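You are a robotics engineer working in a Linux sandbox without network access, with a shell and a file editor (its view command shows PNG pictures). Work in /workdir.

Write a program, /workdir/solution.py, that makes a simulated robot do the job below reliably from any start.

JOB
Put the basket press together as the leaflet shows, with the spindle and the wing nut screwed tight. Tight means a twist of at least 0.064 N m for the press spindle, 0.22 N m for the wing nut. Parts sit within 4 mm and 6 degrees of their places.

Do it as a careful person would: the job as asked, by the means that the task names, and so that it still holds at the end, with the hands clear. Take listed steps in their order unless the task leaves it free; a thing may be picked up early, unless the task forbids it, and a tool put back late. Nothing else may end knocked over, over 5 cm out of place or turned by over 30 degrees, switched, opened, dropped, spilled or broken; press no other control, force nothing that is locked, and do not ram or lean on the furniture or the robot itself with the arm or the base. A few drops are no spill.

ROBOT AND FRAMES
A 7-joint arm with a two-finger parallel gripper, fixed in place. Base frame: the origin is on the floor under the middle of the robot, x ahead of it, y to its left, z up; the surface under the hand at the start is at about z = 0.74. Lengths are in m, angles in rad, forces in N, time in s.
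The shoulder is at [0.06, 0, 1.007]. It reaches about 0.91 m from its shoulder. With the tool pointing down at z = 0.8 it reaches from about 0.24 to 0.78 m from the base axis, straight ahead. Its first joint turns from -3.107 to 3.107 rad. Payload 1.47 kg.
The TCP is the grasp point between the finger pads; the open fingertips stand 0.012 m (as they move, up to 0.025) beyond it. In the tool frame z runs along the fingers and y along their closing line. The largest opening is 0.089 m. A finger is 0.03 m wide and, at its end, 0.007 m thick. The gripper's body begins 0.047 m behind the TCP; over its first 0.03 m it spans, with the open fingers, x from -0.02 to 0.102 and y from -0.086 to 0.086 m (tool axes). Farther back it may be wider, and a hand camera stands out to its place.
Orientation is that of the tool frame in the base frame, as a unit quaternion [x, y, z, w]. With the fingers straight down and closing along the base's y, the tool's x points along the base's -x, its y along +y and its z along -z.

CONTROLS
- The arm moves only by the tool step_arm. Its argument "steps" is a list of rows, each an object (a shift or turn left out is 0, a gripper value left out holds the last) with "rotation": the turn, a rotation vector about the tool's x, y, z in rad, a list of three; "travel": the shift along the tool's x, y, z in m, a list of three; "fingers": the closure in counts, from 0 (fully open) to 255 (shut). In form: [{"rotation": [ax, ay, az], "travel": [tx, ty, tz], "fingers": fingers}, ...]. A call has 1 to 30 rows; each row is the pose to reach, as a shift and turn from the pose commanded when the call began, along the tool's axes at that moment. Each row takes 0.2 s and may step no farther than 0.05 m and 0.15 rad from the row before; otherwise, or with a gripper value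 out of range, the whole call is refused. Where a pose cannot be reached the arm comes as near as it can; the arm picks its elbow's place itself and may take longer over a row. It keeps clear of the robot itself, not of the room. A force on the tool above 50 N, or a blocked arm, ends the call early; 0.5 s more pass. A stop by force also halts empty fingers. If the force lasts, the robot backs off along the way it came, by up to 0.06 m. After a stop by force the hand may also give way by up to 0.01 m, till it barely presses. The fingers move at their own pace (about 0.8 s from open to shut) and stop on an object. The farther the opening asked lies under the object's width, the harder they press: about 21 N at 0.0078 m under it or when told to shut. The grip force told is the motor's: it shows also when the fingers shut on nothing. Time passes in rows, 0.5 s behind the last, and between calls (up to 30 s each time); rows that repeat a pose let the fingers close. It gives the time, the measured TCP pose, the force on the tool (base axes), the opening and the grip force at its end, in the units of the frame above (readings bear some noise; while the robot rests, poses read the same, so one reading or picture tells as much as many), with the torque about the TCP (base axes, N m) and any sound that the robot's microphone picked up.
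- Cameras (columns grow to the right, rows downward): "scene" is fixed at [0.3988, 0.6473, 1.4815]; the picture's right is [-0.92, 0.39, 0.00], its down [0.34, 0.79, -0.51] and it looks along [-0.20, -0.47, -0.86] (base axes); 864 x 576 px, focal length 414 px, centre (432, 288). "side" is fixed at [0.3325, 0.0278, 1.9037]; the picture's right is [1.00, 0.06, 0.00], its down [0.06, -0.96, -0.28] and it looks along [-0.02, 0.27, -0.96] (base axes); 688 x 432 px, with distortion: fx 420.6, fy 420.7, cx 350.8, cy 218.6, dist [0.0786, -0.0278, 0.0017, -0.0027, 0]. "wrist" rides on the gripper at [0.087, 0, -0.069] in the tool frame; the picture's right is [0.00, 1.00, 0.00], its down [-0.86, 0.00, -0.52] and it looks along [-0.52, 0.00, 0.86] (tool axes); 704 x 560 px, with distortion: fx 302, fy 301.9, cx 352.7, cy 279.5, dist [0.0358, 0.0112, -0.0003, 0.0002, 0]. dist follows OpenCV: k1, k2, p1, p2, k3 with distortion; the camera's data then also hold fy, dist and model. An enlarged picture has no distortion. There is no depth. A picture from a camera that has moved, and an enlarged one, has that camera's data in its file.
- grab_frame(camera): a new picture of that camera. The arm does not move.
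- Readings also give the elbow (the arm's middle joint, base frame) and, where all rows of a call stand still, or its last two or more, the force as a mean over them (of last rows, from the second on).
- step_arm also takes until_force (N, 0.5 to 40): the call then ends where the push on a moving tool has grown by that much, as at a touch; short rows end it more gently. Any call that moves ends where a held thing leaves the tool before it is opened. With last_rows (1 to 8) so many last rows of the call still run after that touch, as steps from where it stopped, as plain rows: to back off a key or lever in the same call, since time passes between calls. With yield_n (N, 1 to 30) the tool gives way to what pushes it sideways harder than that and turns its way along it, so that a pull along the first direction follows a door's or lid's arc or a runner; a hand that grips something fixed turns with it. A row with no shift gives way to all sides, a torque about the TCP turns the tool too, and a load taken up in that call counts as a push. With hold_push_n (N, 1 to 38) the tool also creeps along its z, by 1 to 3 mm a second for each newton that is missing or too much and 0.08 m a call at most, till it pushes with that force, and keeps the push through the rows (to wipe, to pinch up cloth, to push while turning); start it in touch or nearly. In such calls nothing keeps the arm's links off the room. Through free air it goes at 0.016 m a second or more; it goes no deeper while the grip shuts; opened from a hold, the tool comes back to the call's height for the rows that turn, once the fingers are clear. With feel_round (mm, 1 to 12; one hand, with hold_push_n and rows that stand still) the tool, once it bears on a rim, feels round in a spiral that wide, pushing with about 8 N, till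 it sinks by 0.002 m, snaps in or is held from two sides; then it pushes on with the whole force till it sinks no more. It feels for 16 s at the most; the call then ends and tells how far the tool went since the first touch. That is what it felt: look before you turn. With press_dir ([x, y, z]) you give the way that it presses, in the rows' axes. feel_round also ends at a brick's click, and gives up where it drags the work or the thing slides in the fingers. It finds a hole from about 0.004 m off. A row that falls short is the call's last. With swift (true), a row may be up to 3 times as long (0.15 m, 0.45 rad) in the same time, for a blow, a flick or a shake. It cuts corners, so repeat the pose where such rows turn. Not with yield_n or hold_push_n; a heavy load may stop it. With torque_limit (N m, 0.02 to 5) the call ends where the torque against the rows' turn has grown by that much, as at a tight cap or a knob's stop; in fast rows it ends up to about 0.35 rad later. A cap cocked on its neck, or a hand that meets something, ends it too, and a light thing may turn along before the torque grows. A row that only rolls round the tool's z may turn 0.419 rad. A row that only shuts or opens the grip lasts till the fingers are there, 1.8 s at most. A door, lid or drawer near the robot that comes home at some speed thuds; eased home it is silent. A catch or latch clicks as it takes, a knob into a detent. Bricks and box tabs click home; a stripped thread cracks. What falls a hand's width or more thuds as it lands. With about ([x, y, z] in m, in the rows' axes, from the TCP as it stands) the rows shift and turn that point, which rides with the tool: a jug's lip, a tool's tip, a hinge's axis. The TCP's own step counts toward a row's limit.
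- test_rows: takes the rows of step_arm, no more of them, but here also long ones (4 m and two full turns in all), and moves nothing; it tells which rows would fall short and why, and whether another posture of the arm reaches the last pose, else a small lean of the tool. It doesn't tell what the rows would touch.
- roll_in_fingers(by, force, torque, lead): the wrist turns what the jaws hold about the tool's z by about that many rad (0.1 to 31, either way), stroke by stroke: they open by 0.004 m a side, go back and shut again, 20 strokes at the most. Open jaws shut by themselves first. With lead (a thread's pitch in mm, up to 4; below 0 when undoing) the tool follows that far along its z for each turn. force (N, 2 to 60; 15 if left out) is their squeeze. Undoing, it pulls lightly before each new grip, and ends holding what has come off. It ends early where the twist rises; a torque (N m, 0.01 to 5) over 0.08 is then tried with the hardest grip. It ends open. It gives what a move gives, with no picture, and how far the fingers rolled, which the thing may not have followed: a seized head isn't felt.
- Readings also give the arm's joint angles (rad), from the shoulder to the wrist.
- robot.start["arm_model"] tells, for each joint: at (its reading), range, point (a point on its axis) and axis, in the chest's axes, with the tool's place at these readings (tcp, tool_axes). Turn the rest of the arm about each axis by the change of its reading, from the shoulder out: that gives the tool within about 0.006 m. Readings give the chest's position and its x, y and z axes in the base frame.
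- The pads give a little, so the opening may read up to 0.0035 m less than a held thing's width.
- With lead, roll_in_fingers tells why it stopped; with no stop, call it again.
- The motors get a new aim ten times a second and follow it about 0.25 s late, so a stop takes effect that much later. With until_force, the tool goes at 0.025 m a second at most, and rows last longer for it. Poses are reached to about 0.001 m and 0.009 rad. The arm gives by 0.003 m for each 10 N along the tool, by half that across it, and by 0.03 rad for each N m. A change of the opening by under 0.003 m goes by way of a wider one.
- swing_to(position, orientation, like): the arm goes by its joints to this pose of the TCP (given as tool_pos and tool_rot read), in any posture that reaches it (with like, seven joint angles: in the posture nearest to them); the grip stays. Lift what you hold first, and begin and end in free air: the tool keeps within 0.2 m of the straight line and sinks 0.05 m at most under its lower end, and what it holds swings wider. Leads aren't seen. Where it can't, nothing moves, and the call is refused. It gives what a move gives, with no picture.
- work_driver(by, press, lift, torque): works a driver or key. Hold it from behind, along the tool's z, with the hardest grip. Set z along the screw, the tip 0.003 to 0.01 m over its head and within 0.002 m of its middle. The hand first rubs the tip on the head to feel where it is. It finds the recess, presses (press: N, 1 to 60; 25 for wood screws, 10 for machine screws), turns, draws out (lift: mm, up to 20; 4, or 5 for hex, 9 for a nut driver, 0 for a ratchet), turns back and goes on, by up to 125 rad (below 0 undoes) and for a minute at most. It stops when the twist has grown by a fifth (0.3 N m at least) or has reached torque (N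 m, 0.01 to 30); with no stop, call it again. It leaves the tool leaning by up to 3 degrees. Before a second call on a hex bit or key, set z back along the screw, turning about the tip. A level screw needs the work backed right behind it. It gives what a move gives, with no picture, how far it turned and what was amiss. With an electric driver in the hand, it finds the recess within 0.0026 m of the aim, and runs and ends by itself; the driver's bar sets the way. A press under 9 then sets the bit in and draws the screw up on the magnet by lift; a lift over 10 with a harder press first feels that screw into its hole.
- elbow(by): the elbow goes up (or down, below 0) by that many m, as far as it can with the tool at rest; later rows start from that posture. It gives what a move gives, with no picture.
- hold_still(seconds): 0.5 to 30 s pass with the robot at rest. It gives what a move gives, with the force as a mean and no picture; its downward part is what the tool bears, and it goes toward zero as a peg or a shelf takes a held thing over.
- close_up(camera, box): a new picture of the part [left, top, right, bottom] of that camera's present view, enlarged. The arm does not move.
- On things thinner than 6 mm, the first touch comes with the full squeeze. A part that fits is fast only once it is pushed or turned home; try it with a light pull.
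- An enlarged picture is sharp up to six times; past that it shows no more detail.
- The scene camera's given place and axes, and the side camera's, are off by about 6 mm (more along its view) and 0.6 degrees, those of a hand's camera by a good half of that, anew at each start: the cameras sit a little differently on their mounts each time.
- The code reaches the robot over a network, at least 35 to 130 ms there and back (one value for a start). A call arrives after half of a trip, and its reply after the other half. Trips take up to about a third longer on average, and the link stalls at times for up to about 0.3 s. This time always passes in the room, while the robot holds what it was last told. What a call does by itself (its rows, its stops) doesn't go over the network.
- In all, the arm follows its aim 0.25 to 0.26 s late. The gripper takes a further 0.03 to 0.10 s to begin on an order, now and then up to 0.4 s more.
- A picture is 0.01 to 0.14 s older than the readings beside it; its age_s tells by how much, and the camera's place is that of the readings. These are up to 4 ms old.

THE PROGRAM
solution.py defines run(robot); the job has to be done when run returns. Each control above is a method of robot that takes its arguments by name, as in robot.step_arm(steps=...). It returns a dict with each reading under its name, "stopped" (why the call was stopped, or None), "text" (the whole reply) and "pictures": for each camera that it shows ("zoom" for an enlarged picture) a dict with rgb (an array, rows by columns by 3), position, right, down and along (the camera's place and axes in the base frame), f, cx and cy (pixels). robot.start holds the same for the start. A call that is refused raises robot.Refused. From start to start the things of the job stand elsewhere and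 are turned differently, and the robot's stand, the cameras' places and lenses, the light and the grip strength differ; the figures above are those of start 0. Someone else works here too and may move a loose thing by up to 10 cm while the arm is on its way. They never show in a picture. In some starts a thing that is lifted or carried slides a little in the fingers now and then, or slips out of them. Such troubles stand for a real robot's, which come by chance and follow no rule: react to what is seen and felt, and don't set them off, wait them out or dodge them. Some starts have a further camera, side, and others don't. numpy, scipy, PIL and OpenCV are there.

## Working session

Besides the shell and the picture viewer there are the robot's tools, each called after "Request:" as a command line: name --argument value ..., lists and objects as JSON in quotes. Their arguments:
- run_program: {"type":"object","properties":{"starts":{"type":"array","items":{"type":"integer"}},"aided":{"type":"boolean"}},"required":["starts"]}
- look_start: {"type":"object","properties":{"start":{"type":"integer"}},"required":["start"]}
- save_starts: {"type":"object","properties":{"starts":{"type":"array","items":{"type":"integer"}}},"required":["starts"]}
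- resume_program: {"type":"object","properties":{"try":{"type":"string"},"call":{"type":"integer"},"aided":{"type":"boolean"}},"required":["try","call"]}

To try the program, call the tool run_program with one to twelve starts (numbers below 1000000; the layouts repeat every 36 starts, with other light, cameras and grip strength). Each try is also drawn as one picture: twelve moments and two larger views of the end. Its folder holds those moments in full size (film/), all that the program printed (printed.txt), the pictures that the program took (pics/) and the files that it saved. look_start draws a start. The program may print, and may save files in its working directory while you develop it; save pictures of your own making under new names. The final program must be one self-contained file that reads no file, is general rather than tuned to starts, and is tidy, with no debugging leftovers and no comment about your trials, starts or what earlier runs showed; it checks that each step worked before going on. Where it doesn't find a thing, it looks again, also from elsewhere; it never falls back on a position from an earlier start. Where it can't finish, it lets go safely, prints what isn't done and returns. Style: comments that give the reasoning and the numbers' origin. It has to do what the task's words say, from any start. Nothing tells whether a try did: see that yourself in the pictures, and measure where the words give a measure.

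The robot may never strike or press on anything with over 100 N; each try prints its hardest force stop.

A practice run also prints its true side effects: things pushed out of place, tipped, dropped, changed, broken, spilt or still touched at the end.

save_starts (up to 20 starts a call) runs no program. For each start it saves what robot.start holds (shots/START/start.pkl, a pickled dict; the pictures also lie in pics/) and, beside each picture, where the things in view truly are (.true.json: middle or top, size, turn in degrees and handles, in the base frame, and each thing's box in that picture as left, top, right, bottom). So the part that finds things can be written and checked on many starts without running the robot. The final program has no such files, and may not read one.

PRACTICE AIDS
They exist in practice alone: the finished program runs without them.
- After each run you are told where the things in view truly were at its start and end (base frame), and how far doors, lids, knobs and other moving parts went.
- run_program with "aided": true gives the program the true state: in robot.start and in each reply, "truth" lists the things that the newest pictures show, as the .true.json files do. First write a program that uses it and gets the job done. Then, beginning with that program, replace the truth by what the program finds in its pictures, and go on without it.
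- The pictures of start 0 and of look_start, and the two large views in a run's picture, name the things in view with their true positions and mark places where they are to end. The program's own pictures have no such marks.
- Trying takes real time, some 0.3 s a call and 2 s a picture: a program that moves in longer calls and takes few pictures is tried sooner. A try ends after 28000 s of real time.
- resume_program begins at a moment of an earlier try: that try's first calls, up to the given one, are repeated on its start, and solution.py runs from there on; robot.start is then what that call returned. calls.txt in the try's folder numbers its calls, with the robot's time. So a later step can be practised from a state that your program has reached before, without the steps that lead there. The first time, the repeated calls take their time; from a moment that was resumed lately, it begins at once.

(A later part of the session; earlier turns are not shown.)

View /workdir/runs/002_start1/pics/000_scene.png

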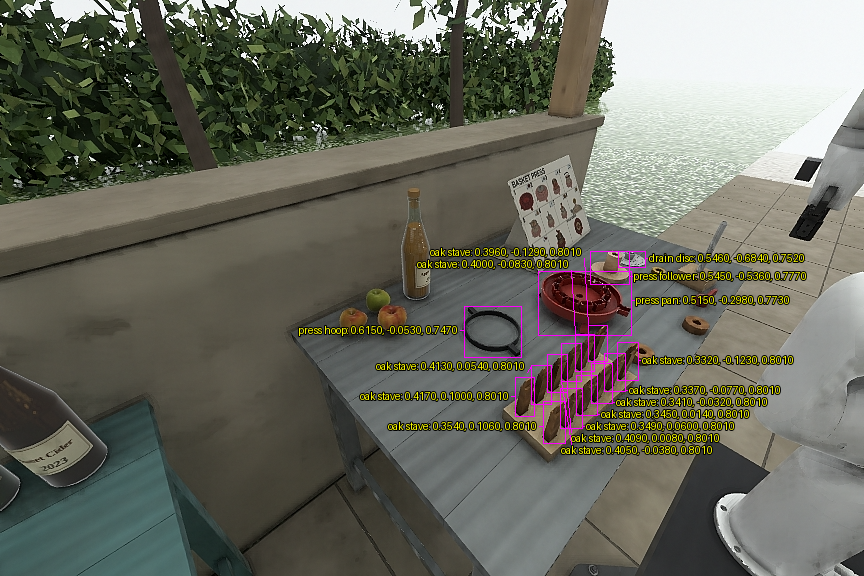

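View /workdir/runs/002_start1/pics/000_side.png

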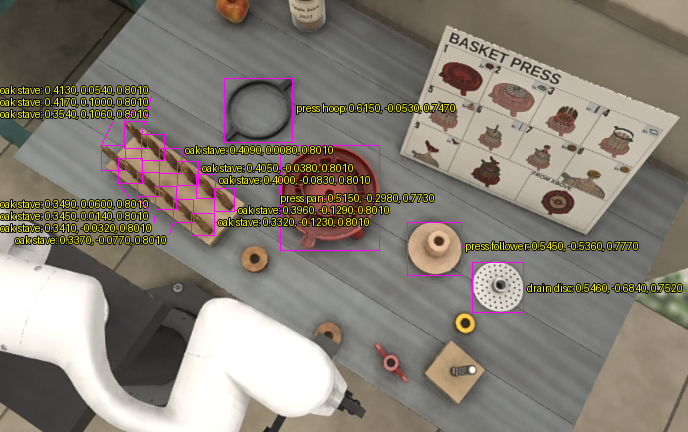

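```bash
cd /workdir; mkdir -p dev; cat > dev/mont.py <<'E'
import pickle, numpy as np, cv2, json
for cam,(w,h) in (('side',(688,432)),('scene',(648,432))):
  for b in range(4):
    ims=[]
    for s in range(b*9,b*9+9):
        d=pickle.load(open(f'shots/{s}/start.pkl','rb'))
        im=cv2.resize(d['pictures'][cam]['rgb'][:,:,::-1],(w,h),interpolation=cv2.INTER_AREA) if cam in d['pictures'] else np.zeros((h,w,3),np.uint8)
        im=im.copy(); cv2.putText(im,str(s),(5,30),0,1,(0,255,255),2); ims.append(im)
    cv2.imwrite(f'dev/m_{cam}{b}.jpg',np.vstack([np.hstack(ims[i*3:i*3+3]) for i in range(3)]))
for s in range(36):
    d=pickle.load(open(f'shots/{s}/start.pkl','rb'))
    T={}
    for c in d['pictures']:
        for t in json.load(open(f'shots/{s}/pics/000_{c}.true.json'))['things']:
            T.setdefault(t['name'],{})[tuple(t['centre'])]=t
    print(s,d['tool_pos'],d['tool_rot'],d['pictures']['scene']['position'],list(d['pictures']))
    for n,v in T.items():
        t=list(v.values())[0]
        print('    ',n,len(v),np.round(np.mean(list(v),0),3),t['size'],t['yaw'],t['foot_top_z'], 'r=%.3f'%np.hypot(*np.mean(list(v),0)[:2]))
E
python3 dev/mont.py
```

```text
0 [0.3553, 0.1955, 1.0939] [0.0, 1.0, 0.0, 0.0] [0.3988 0.6473 1.4815] ['scene', 'wrist', 'side']
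     press pan 1 [0.359 0.45  0.773] [0.2, 0.228, 0.067] -49.0 [0.74, 0.807] r=0.576
     oak stave 12 [0.064 0.593 0.801] [0.022, 0.012, 0.11] -43.0 [0.746, 0.856] r=0.596
     press hoop 1 [0.166 0.76  0.747] [0.196, 0.138, 0.015] 144.0 [0.74, 0.755] r=0.778
     drain disc 1 [0.775 0.199 0.752] [0.102, 0.102, 0.024] -164.0 [0.74, 0.764] r=0.800
     press follower 1 [0.613 0.318 0.777] [0.108, 0.108, 0.074] 129.0 [0.74, 0.814] r=0.691
1 [0.2076, -0.4785, 1.0387] [0.0, 1.0, 0.0, 0.0] [0.2236 0.4968 1.3232] ['scene', 'wrist', 'side']
     press pan 1 [ 0.515 -0.298  0.773] [0.2, 0.228, 0.067] -80.0 [0.74, 0.807] r=0.595
     oak stave 12 [ 0.375 -0.012  0.801] [0.022, 0.012, 0.11] -95.0 [0.746, 0.856] r=0.375
     press hoop 1 [ 0.615 -0.053  0.747] [0.196, 0.138, 0.015] 168.0 [0.74, 0.755] r=0.617
     drain disc 1 [ 0.546 -0.684  0.752] [0.102, 0.102, 0.024] -83.0 [0.74, 0.764] r=0.875
     press follower 1 [ 0.545 -0.536  0.777] [0.108, 0.108, 0.074] -17.0 [0.74, 0.814] r=0.764
2 [0.412, 0.2733, 1.04] [0.0, 1.0, 0.0, 0.0] [0.4016 0.6487 1.481 ] ['scene', 'wrist', 'side']
     press pan 1 [0.61  0.283 0.773] [0.2, 0.228, 0.067] 138.0 [0.74, 0.807] r=0.672
     oak stave 12 [0.278 0.311 0.801] [0.022, 0.012, 0.11] -53.0 [0.746, 0.856] r=0.417
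     press hoop 1 [0.436 0.538 0.747] [0.196, 0.138, 0.015] 150.0 [0.74, 0.755] r=0.692
     drain disc 1 [ 0.71  -0.086  0.752] [0.102, 0.102, 0.024] -137.0 [0.74, 0.764] r=0.715
     press follower 1 [0.779 0.094 0.777] [0.108, 0.108, 0.074] -26.0 [0.74, 0.814] r=0.785
3 [0.365, 0.1415, 1.0204] [0.0, 1.0, 0.0, 0.0] [0.4002 0.4982 1.4809] ['scene', 'wrist', 'side']
     press pan 1 [0.607 0.378 0.773] [0.2, 0.228, 0.067] 132.0 [0.74, 0.807] r=0.715
     oak stave 12 [0.274 0.299 0.801] [0.022, 0.012, 0.11] -36.0 [0.746, 0.856] r=0.405
     press hoop 1 [0.358 0.526 0.747] [0.196, 0.138, 0.015] -78.0 [0.74, 0.755] r=0.636
     drain disc 1 [0.891 0.045 0.752] [0.102, 0.102, 0.024] 141.0 [0.74, 0.764] r=0.892
     press follower 1 [0.739 0.175 0.777] [0.108, 0.108, 0.074] -53.0 [0.74, 0.814] r=0.759
4 [0.1472, 0.3508, 1.0416] [0.0, 1.0, 0.0, 0.0] [0.3977 0.4974 1.3218] ['scene', 'wrist', 'side']
     press pan 1 [0.561 0.265 0.773] [0.2, 0.228, 0.067] -38.0 [0.74, 0.807] r=0.620
     oak stave 12 [0.201 0.373 0.801] [0.022, 0.012, 0.11] -42.0 [0.746, 0.856] r=0.424
     press hoop 1 [0.461 0.512 0.747] [0.196, 0.138, 0.015] 65.0 [0.74, 0.755] r=0.689
     drain disc 1 [ 0.92  -0.019  0.752] [0.102, 0.102, 0.024] -87.0 [0.74, 0.764] r=0.920
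     press follower 1 [0.746 0.138 0.777] [0.108, 0.108, 0.074] -123.0 [0.74, 0.814] r=0.759
5 [0.145, 0.4716, 1.0262] [0.0, 1.0, 0.0, 0.0] [0.221  0.6466 1.3218] ['scene', 'wrist', 'side']
     press pan 1 [0.521 0.263 0.773] [0.2, 0.228, 0.067] -37.0 [0.74, 0.807] r=0.584
     oak stave 12 [0.205 0.351 0.801] [0.022, 0.012, 0.11] -51.0 [0.746, 0.856] r=0.407
     press hoop 1 [0.375 0.473 0.747] [0.196, 0.138, 0.015] -107.0 [0.74, 0.755] r=0.604
     drain disc 1 [ 0.873 -0.05   0.752] [0.102, 0.102, 0.024] -163.0 [0.74, 0.764] r=0.874
     press follower 1 [0.788 0.069 0.777] [0.108, 0.108, 0.074] -131.0 [0.74, 0.814] r=0.791
6 [0.3777, 0.0089, 1.0815] [0.0, 1.0, 0.0, 0.0] [0.4016 0.6477 1.4814] ['scene', 'wrist', 'side']
     press pan 1 [0.523 0.279 0.773] [0.2, 0.228, 0.067] -48.0 [0.74, 0.807] r=0.593
     oak stave 12 [0.201 0.354 0.801] [0.022, 0.012, 0.11] -51.0 [0.746, 0.856] r=0.407
     press hoop 1 [0.48  0.544 0.747] [0.196, 0.138, 0.015] -153.0 [0.74, 0.755] r=0.725
     drain disc 1 [0.888 0.007 0.752] [0.102, 0.102, 0.024] -102.0 [0.74, 0.764] r=0.888
     press follower 1 [0.758 0.153 0.777] [0.108, 0.108, 0.074] -34.0 [0.74, 0.814] r=0.773
7 [0.4098, -0.1601, 1.0605] [0.0, 1.0, 0.0, 0.0] [0.4    0.6467 1.4817] ['scene', 'wrist', 'side']
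     press pan 1 [0.574 0.195 0.773] [0.2, 0.228, 0.067] -44.0 [0.74, 0.807] r=0.606
     oak stave 12 [0.262 0.295 0.801] [0.022, 0.012, 0.11] -50.0 [0.746, 0.856] r=0.395
     press hoop 1 [0.408 0.46  0.747] [0.196, 0.138, 0.015] -168.0 [0.74, 0.755] r=0.615
     drain disc 1 [0.877 0.018 0.752] [0.102, 0.102, 0.024] 57.0 [0.74, 0.764] r=0.877
     press follower 1 [0.769 0.119 0.777] [0.108, 0.108, 0.074] -38.0 [0.74, 0.814] r=0.778
8 [0.4725, -0.0895, 1.1062] [0.001, 1.0, 0.0, 0.0] [0.2239 0.4985 1.4823] ['scene', 'wrist', 'side']
     press pan 1 [0.555 0.014 0.773] [0.2, 0.228, 0.067] -94.0 [0.74, 0.807] r=0.555
     oak stave 12 [0.443 0.292 0.801] [0.022, 0.012, 0.11] -102.0 [0.746, 0.856] r=0.530
     press hoop 1 [0.658 0.3   0.747] [0.196, 0.138, 0.015] 67.0 [0.74, 0.755] r=0.723
     drain disc 1 [ 0.663 -0.426  0.752] [0.102, 0.102, 0.024] 168.0 [0.74, 0.764] r=0.788
     press follower 1 [ 0.6   -0.178  0.777] [0.108, 0.108, 0.074] -110.0 [0.74, 0.814] r=0.626
9 [0.2101, 0.3047, 1.1056] [0.0, 1.0, 0.0, 0.0] [0.3994 0.6461 1.3221] ['scene', 'wrist', 'side']
     press pan 1 [0.598 0.193 0.773] [0.2, 0.228, 0.067] -47.0 [0.74, 0.807] r=0.628
     oak stave 12 [0.305 0.314 0.801] [0.022, 0.012, 0.11] -63.0 [0.746, 0.856] r=0.438
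     press hoop 1 [0.521 0.468 0.747] [0.196, 0.138, 0.015] 134.0 [0.74, 0.755] r=0.700
     drain disc 1 [0.928 0.032 0.752] [0.102, 0.102, 0.024] -58.0 [0.74, 0.764] r=0.929
     press follower 1 [ 0.763 -0.01   0.777] [0.108, 0.108, 0.074] -59.0 [0.74, 0.814] r=0.763
10 [0.1659, 0.4606, 1.0747] [0.0, 1.0, 0.0, 0.0] [0.399  0.6479 1.4811] ['scene', 'wrist', 'side']
     press pan 1 [0.366 0.445 0.773] [0.2, 0.228, 0.067] -45.0 [0.74, 0.807] r=0.576
     oak stave 12 [0.067 0.599 0.801] [0.022, 0.012, 0.11] -61.0 [0.746, 0.856] r=0.603
     press hoop 1 [0.279 0.689 0.747] [0.196, 0.138, 0.015] -23.0 [0.74, 0.755] r=0.743
     drain disc 1 [0.652 0.257 0.752] [0.102, 0.102, 0.024] 51.0 [0.74, 0.764] r=0.701
     press follower 1 [0.554 0.362 0.777] [0.108, 0.108, 0.074] -38.0 [0.74, 0.814] r=0.662
11 [0.326, 0.1616, 1.0098] [0.0, 1.0, 0.0, 0.0] [0.3985 0.4974 1.3215] ['scene', 'wrist', 'side']
     press pan 1 [0.506 0.299 0.773] [0.2, 0.228, 0.067] -40.0 [0.74, 0.807] r=0.588
     oak stave 12 [0.158 0.412 0.801] [0.022, 0.012, 0.11] -39.0 [0.746, 0.856] r=0.442
     press hoop 1 [0.321 0.575 0.747] [0.196, 0.138, 0.015] 177.0 [0.74, 0.755] r=0.659
     drain disc 1 [0.807 0.092 0.752] [0.102, 0.102, 0.024] 45.0 [0.74, 0.764] r=0.812
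     press follower 1 [0.692 0.212 0.777] [0.108, 0.108, 0.074] -42.0 [0.74, 0.814] r=0.724
12 [0.4538, -0.0922, 1.0093] [0.0, 1.0, 0.0, 0.0] [0.3994 0.4983 1.3209] ['scene', 'wrist', 'side']
     press pan 1 [0.523 0.264 0.773] [0.2, 0.228, 0.067] -45.0 [0.74, 0.807] r=0.586
     oak stave 12 [0.232 0.371 0.801] [0.022, 0.012, 0.11] -60.0 [0.746, 0.856] r=0.438
     press hoop 1 [0.37  0.548 0.747] [0.196, 0.138, 0.015] -32.0 [0.74, 0.755] r=0.661
     drain disc 1 [0.811 0.032 0.752] [0.102, 0.102, 0.024] 29.0 [0.74, 0.764] r=0.812
     press follower 1 [0.685 0.134 0.777] [0.108, 0.108, 0.074] 145.0 [0.74, 0.814] r=0.698
13 [0.3004, -0.3461, 1.096] [0.0, 1.0, 0.0, 0.0] [0.0526 0.4961 1.483 ] ['scene', 'wrist', 'side']
     press pan 1 [ 0.477 -0.23   0.773] [0.2, 0.228, 0.067] -92.0 [0.74, 0.807] r=0.530
     oak stave 12 [0.367 0.086 0.801] [0.022, 0.012, 0.11] -89.0 [0.746, 0.856] r=0.376
     press hoop 1 [0.574 0.04  0.747] [0.196, 0.138, 0.015] 134.0 [0.74, 0.755] r=0.575
     drain disc 1 [ 0.554 -0.63   0.752] [0.102, 0.102, 0.024] 7.0 [0.74, 0.764] r=0.839
     press follower 1 [ 0.581 -0.472  0.777] [0.108, 0.108, 0.074] -172.0 [0.74, 0.814] r=0.749
14 [0.1603, 0.4507, 1.023] [0.0, 1.0, 0.0, 0.0] [0.3987 0.647  1.4817] ['scene', 'wrist', 'side']
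     press pan 1 [0.491 0.251 0.773] [0.2, 0.228, 0.067] -48.0 [0.74, 0.807] r=0.551
     oak stave 12 [0.183 0.399 0.801] [0.022, 0.012, 0.11] -58.0 [0.746, 0.856] r=0.439
     press hoop 1 [0.372 0.536 0.747] [0.196, 0.138, 0.015] -14.0 [0.74, 0.755] r=0.652
     drain disc 1 [0.83  0.063 0.752] [0.102, 0.102, 0.024] 119.0 [0.74, 0.764] r=0.832
     press follower 1 [0.706 0.154 0.777] [0.108, 0.108, 0.074] 35.0 [0.74, 0.814] r=0.723
15 [0.4612, 0.0884, 1.1077] [0.0, 1.0, 0.0, 0.0] [0.4001 0.6462 1.3221] ['scene', 'wrist', 'side']
     press pan 1 [0.553 0.341 0.773] [0.2, 0.228, 0.067] -45.0 [0.74, 0.807] r=0.650
     oak stave 12 [0.26  0.461 0.801] [0.022, 0.012, 0.11] -30.0 [0.746, 0.856] r=0.529
     press hoop 1 [0.421 0.606 0.747] [0.196, 0.138, 0.015] -72.0 [0.74, 0.755] r=0.738
     drain disc 1 [0.808 0.026 0.752] [0.102, 0.102, 0.024] 105.0 [0.74, 0.764] r=0.808
     press follower 1 [0.763 0.209 0.777] [0.108, 0.108, 0.074] -40.0 [0.74, 0.814] r=0.791
16 [0.4517, -0.0165, 1.0056] [0.001, 1.0, 0.0, 0.0] [ 0.2232 -0.6482  1.4819] ['scene', 'wrist', 'side']
     press pan 1 [ 0.511 -0.242  0.773] [0.2, 0.228, 0.067] -87.0 [0.74, 0.807] r=0.565
     oak stave 12 [0.372 0.026 0.801] [0.022, 0.012, 0.11] -82.0 [0.746, 0.856] r=0.373
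     press hoop 1 [0.601 0.02  0.747] [0.196, 0.138, 0.015] -164.0 [0.74, 0.755] r=0.601
     drain disc 1 [ 0.552 -0.589  0.752] [0.102, 0.102, 0.024] -80.0 [0.74, 0.764] r=0.807
     press follower 1 [ 0.626 -0.422  0.777] [0.108, 0.108, 0.074] 89.0 [0.74, 0.814] r=0.755
17 [0.39, 0.0321, 1.0874] [0.0, 1.0, 0.0, 0.0] [0.3987 0.4981 1.3211] ['scene', 'wrist', 'side']
     press pan 1 [0.375 0.335 0.773] [0.2, 0.228, 0.067] 142.0 [0.74, 0.807] r=0.503
     oak stave 12 [0.165 0.537 0.801] [0.022, 0.012, 0.11] -56.0 [0.746, 0.856] r=0.562
     press hoop 1 [0.408 0.687 0.747] [0.196, 0.138, 0.015] -120.0 [0.74, 0.755] r=0.799
     drain disc 1 [0.786 0.085 0.752] [0.102, 0.102, 0.024] 9.0 [0.74, 0.764] r=0.791
     press follower 1 [0.673 0.316 0.777] [0.108, 0.108, 0.074] 19.0 [0.74, 0.814] r=0.743
18 [0.2679, 0.3471, 1.0191] [0.0, 1.0, 0.0, 0.0] [0.3979 0.4975 1.3217] ['scene', 'wrist', 'side']
     press pan 1 [0.552 0.251 0.773] [0.2, 0.228, 0.067] -133.0 [0.74, 0.807] r=0.606
     oak stave 12 [0.256 0.364 0.801] [0.022, 0.012, 0.11] -57.0 [0.746, 0.856] r=0.445
     press hoop 1 [0.446 0.526 0.747] [0.196, 0.138, 0.015] 142.0 [0.74, 0.755] r=0.690
     drain disc 1 [0.87  0.012 0.752] [0.102, 0.102, 0.024] -91.0 [0.74, 0.764] r=0.870
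     press follower 1 [0.736 0.14  0.777] [0.108, 0.108, 0.074] -39.0 [0.74, 0.814] r=0.749
19 [0.2606, 0.3881, 1.1091] [0.0, 1.0, 0.0, 0.0] [ 0.053  -0.6461  1.3233] ['scene', 'wrist', 'side']
     press pan 1 [0.592 0.211 0.773] [0.2, 0.228, 0.067] -88.0 [0.74, 0.807] r=0.628
     oak stave 12 [0.374 0.41  0.801] [0.022, 0.012, 0.11] -90.0 [0.746, 0.856] r=0.555
     press hoop 1 [0.733 0.442 0.747] [0.196, 0.138, 0.015] -6.0 [0.74, 0.755] r=0.856
     drain disc 1 [ 0.611 -0.126  0.752] [0.102, 0.102, 0.024] 174.0 [0.74, 0.764] r=0.624
     press follower 1 [0.637 0.021 0.777] [0.108, 0.108, 0.074] -101.0 [0.74, 0.814] r=0.637
20 [0.1937, 0.3398, 1.11] [0.0, 1.0, 0.0, 0.0] [0.221  0.6467 1.3217] ['scene', 'wrist', 'side']
     press pan 1 [0.541 0.27  0.773] [0.2, 0.228, 0.067] 135.0 [0.74, 0.807] r=0.605
     oak stave 12 [0.257 0.371 0.801] [0.022, 0.012, 0.11] -41.0 [0.746, 0.856] r=0.451
     press hoop 1 [0.342 0.579 0.747] [0.196, 0.138, 0.015] 67.0 [0.74, 0.755] r=0.672
     drain disc 1 [0.862 0.076 0.752] [0.102, 0.102, 0.024] 29.0 [0.74, 0.764] r=0.865
     press follower 1 [0.75  0.185 0.777] [0.108, 0.108, 0.074] -65.0 [0.74, 0.814] r=0.772
21 [0.2447, 0.3836, 1.0252] [0.0, 1.0, 0.0, 0.0] [0.3998 0.6476 1.4811] ['scene', 'wrist', 'side']
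     press pan 1 [0.47  0.2   0.773] [0.2, 0.228, 0.067] -43.0 [0.74, 0.807] r=0.511
     oak stave 12 [0.196 0.378 0.801] [0.022, 0.012, 0.11] -38.0 [0.746, 0.856] r=0.426
     press hoop 1 [0.361 0.496 0.747] [0.196, 0.138, 0.015] -48.0 [0.74, 0.755] r=0.613
     drain disc 1 [0.832 0.055 0.752] [0.102, 0.102, 0.024] 36.0 [0.74, 0.764] r=0.834
     press follower 1 [0.597 0.351 0.777] [0.108, 0.108, 0.074] -129.0 [0.74, 0.814] r=0.693
22 [0.3061, 0.3956, 1.0094] [0.0, 1.0, 0.0, 0.0] [0.3977 0.6467 1.4822] ['scene', 'wrist', 'side']
     press pan 1 [0.579 0.32  0.773] [0.2, 0.228, 0.067] -51.0 [0.74, 0.807] r=0.662
     oak stave 12 [0.272 0.456 0.801] [0.022, 0.012, 0.11] -33.0 [0.746, 0.856] r=0.530
     press hoop 1 [0.367 0.604 0.747] [0.196, 0.138, 0.015] 132.0 [0.74, 0.755] r=0.707
     drain disc 1 [0.877 0.123 0.752] [0.102, 0.102, 0.024] -51.0 [0.74, 0.764] r=0.886
     press follower 1 [0.776 0.247 0.777] [0.108, 0.108, 0.074] -54.0 [0.74, 0.814] r=0.814
23 [0.2986, 0.37, 1.0804] [0.0, 1.0, 0.0, 0.0] [ 0.2241 -0.4976  1.3231] ['scene', 'wrist', 'side']
     press pan 1 [0.491 0.046 0.773] [0.2, 0.228, 0.067] -73.0 [0.74, 0.807] r=0.493
     oak stave 12 [0.486 0.338 0.801] [0.022, 0.012, 0.11] -94.0 [0.746, 0.856] r=0.591
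     press hoop 1 [0.763 0.297 0.747] [0.196, 0.138, 0.015] 76.0 [0.74, 0.755] r=0.819
     drain disc 1 [ 0.656 -0.352  0.752] [0.102, 0.102, 0.024] 163.0 [0.74, 0.764] r=0.744
     press follower 1 [ 0.667 -0.198  0.777] [0.108, 0.108, 0.074] -100.0 [0.74, 0.814] r=0.696
24 [0.2534, 0.2847, 1.0314] [0.0, 1.0, 0.0, 0.0] [0.4002 0.6471 1.3214] ['scene', 'wrist', 'side']
     press pan 1 [0.571 0.361 0.773] [0.2, 0.228, 0.067] -64.0 [0.74, 0.807] r=0.676
     oak stave 12 [0.253 0.468 0.801] [0.022, 0.012, 0.11] -41.0 [0.746, 0.856] r=0.532
     press hoop 1 [0.362 0.62  0.747] [0.196, 0.138, 0.015] 117.0 [0.74, 0.755] r=0.718
     drain disc 1 [0.853 0.164 0.752] [0.102, 0.102, 0.024] 39.0 [0.74, 0.764] r=0.869
     press follower 1 [0.732 0.23  0.777] [0.108, 0.108, 0.074] -39.0 [0.74, 0.814] r=0.767
25 [0.2974, 0.3376, 1.0917] [0.0, 1.0, 0.0, 0.0] [0.2205 0.647  1.3215] ['scene', 'wrist', 'side']
     press pan 1 [0.376 0.388 0.773] [0.2, 0.228, 0.067] -45.0 [0.74, 0.807] r=0.540
     oak stave 12 [0.112 0.5   0.801] [0.022, 0.012, 0.11] -39.0 [0.746, 0.856] r=0.512
     press hoop 1 [0.259 0.615 0.747] [0.196, 0.138, 0.015] 43.0 [0.74, 0.755] r=0.667
     drain disc 1 [0.668 0.18  0.752] [0.102, 0.102, 0.024] -45.0 [0.74, 0.764] r=0.692
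     press follower 1 [0.601 0.321 0.777] [0.108, 0.108, 0.074] 83.0 [0.74, 0.814] r=0.681
26 [0.2409, 0.277, 1.0528] [0.0, 1.0, 0.0, 0.0] [0.3983 0.6466 1.482 ] ['scene', 'wrist', 'side']
     press pan 1 [0.511 0.101 0.773] [0.2, 0.228, 0.067] -41.0 [0.74, 0.807] r=0.521
     oak stave 12 [0.288 0.352 0.801] [0.022, 0.012, 0.11] -28.0 [0.746, 0.856] r=0.455
     press hoop 1 [0.549 0.494 0.747] [0.196, 0.138, 0.015] -127.0 [0.74, 0.755] r=0.739
     drain disc 1 [ 0.821 -0.072  0.752] [0.102, 0.102, 0.024] 31.0 [0.74, 0.764] r=0.824
     press follower 1 [0.646 0.297 0.777] [0.108, 0.108, 0.074] -131.0 [0.74, 0.814] r=0.711
27 [0.3902, 0.249, 1.0844] [0.0, 1.0, 0.0, 0.0] [ 0.0519 -0.4957  1.483 ] ['scene', 'wrist', 'side']
     press pan 1 [0.627 0.172 0.773] [0.2, 0.228, 0.067] -96.0 [0.74, 0.807] r=0.650
     oak stave 12 [0.452 0.451 0.801] [0.022, 0.012, 0.11] -96.0 [0.746, 0.856] r=0.638
     press hoop 1 [0.704 0.581 0.747] [0.196, 0.138, 0.015] -102.0 [0.74, 0.755] r=0.913
     drain disc 1 [ 0.672 -0.188  0.752] [0.102, 0.102, 0.024] -85.0 [0.74, 0.764] r=0.698
     press follower 1 [ 0.683 -0.028  0.777] [0.108, 0.108, 0.074] 12.0 [0.74, 0.814] r=0.684
28 [0.263, -0.298, 1.0748] [0.0, 1.0, 0.0, 0.0] [0.054  0.4978 1.4829] ['scene', 'wrist', 'side']
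     press pan 1 [ 0.482 -0.3    0.773] [0.2, 0.228, 0.067] -90.0 [0.74, 0.807] r=0.568
     oak stave 12 [ 0.348 -0.033  0.801] [0.022, 0.012, 0.11] -86.0 [0.746, 0.856] r=0.349
     press hoop 1 [ 0.595 -0.062  0.747] [0.196, 0.138, 0.015] -164.0 [0.74, 0.755] r=0.598
     drain disc 1 [ 0.539 -0.706  0.752] [0.102, 0.102, 0.024] 90.0 [0.74, 0.764] r=0.888
     press follower 1 [ 0.56  -0.551  0.777] [0.108, 0.108, 0.074] 48.0 [0.74, 0.814] r=0.786
29 [0.3918, -0.0101, 1.1037] [0.0, 1.0, 0.0, 0.0] [0.2234 0.6479 1.4822] ['scene', 'wrist', 'side']
     press pan 1 [0.441 0.112 0.773] [0.2, 0.228, 0.067] 94.0 [0.74, 0.807] r=0.455
     oak stave 12 [0.476 0.441 0.801] [0.022, 0.012, 0.11] -106.0 [0.746, 0.856] r=0.649
     press hoop 1 [0.704 0.334 0.747] [0.196, 0.138, 0.015] 75.0 [0.74, 0.755] r=0.779
     drain disc 1 [ 0.59  -0.2    0.752] [0.102, 0.102, 0.024] -115.0 [0.74, 0.764] r=0.623
     press follower 1 [0.66  0.129 0.777] [0.108, 0.108, 0.074] -47.0 [0.74, 0.814] r=0.672
30 [0.1525, 0.3904, 1.0303] [0.0, 1.0, 0.0, 0.0] [0.2216 0.6461 1.3224] ['scene', 'wrist', 'side']
     press pan 1 [0.555 0.217 0.773] [0.2, 0.228, 0.067] -43.0 [0.74, 0.807] r=0.596
     oak stave 12 [0.242 0.314 0.801] [0.022, 0.012, 0.11] -38.0 [0.746, 0.856] r=0.396
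     press hoop 1 [0.506 0.46  0.747] [0.196, 0.138, 0.015] -143.0 [0.74, 0.755] r=0.684
     drain disc 1 [ 0.91  -0.01   0.752] [0.102, 0.102, 0.024] -27.0 [0.74, 0.764] r=0.910
     press follower 1 [0.765 0.164 0.777] [0.108, 0.108, 0.074] 133.0 [0.74, 0.814] r=0.782
31 [0.4478, -0.1169, 1.1067] [0.0, 1.0, 0.0, 0.0] [0.3986 0.6464 1.4821] ['scene', 'wrist', 'side']
     press pan 1 [0.63  0.344 0.773] [0.2, 0.228, 0.067] 145.0 [0.74, 0.807] r=0.718
     oak stave 12 [0.279 0.362 0.801] [0.022, 0.012, 0.11] -54.0 [0.746, 0.856] r=0.457
     press hoop 1 [0.478 0.533 0.747] [0.196, 0.138, 0.015] -107.0 [0.74, 0.755] r=0.716
     drain disc 1 [0.93  0.025 0.752] [0.102, 0.102, 0.024] 29.0 [0.74, 0.764] r=0.930
     press follower 1 [0.809 0.195 0.777] [0.108, 0.108, 0.074] 33.0 [0.74, 0.814] r=0.832
32 [0.4302, 0.2967, 1.0377] [0.0, 1.0, 0.0, 0.0] [0.3999 0.6474 1.3213] ['scene', 'wrist', 'side']
     press pan 1 [0.6   0.409 0.773] [0.2, 0.228, 0.067] 133.0 [0.74, 0.807] r=0.726
     oak stave 12 [0.316 0.327 0.801] [0.022, 0.012, 0.11] -51.0 [0.746, 0.856] r=0.455
     press hoop 1 [0.238 0.641 0.747] [0.196, 0.138, 0.015] -57.0 [0.74, 0.755] r=0.684
     drain disc 1 [0.883 0.128 0.752] [0.102, 0.102, 0.024] -47.0 [0.74, 0.764] r=0.892
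     press follower 1 [0.742 0.243 0.777] [0.108, 0.108, 0.074] -109.0 [0.74, 0.814] r=0.781
33 [0.435, 0.2168, 1.1117] [0.0, 1.0, 0.0, 0.0] [0.3981 0.6473 1.4816] ['scene', 'wrist', 'side']
     press pan 1 [0.501 0.329 0.773] [0.2, 0.228, 0.067] -47.0 [0.74, 0.807] r=0.599
     oak stave 12 [0.27  0.483 0.801] [0.022, 0.012, 0.11] -45.0 [0.746, 0.856] r=0.553
     press hoop 1 [0.444 0.616 0.747] [0.196, 0.138, 0.015] -92.0 [0.74, 0.755] r=0.759
     drain disc 1 [0.864 0.036 0.752] [0.102, 0.102, 0.024] -111.0 [0.74, 0.764] r=0.865
     press follower 1 [0.76  0.251 0.777] [0.108, 0.108, 0.074] 76.0 [0.74, 0.814] r=0.800
34 [0.3749, 0.1133, 1.1105] [0.0, 1.0, 0.0, 0.0] [0.3996 0.4968 1.3217] ['scene', 'wrist', 'side']
     press pan 1 [0.62  0.267 0.773] [0.2, 0.228, 0.067] -38.0 [0.74, 0.807] r=0.675
     oak stave 12 [0.302 0.377 0.801] [0.022, 0.012, 0.11] -47.0 [0.746, 0.856] r=0.482
     press hoop 1 [0.444 0.551 0.747] [0.196, 0.138, 0.015] -8.0 [0.74, 0.755] r=0.708
     drain disc 1 [0.912 0.006 0.752] [0.102, 0.102, 0.024] -129.0 [0.74, 0.764] r=0.912
     press follower 1 [0.809 0.15  0.777] [0.108, 0.108, 0.074] -100.0 [0.74, 0.814] r=0.823
35 [0.3846, 0.0736, 1.0541] [0.0, 1.0, 0.0, 0.0] [ 0.0533 -0.4983  1.4819] ['scene', 'wrist', 'side']
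     press pan 1 [ 0.519 -0.231  0.773] [0.2, 0.228, 0.067] -93.0 [0.74, 0.807] r=0.568
     oak stave 12 [0.34  0.051 0.801] [0.022, 0.012, 0.11] -91.0 [0.746, 0.856] r=0.344
     press hoop 1 [0.623 0.009 0.747] [0.196, 0.138, 0.015] 65.0 [0.74, 0.755] r=0.623
     drain disc 1 [ 0.557 -0.609  0.752] [0.102, 0.102, 0.024] 133.0 [0.74, 0.764] r=0.825
     press follower 1 [ 0.525 -0.453  0.777] [0.108, 0.108, 0.074] -6.0 [0.74, 0.814] r=0.693
```

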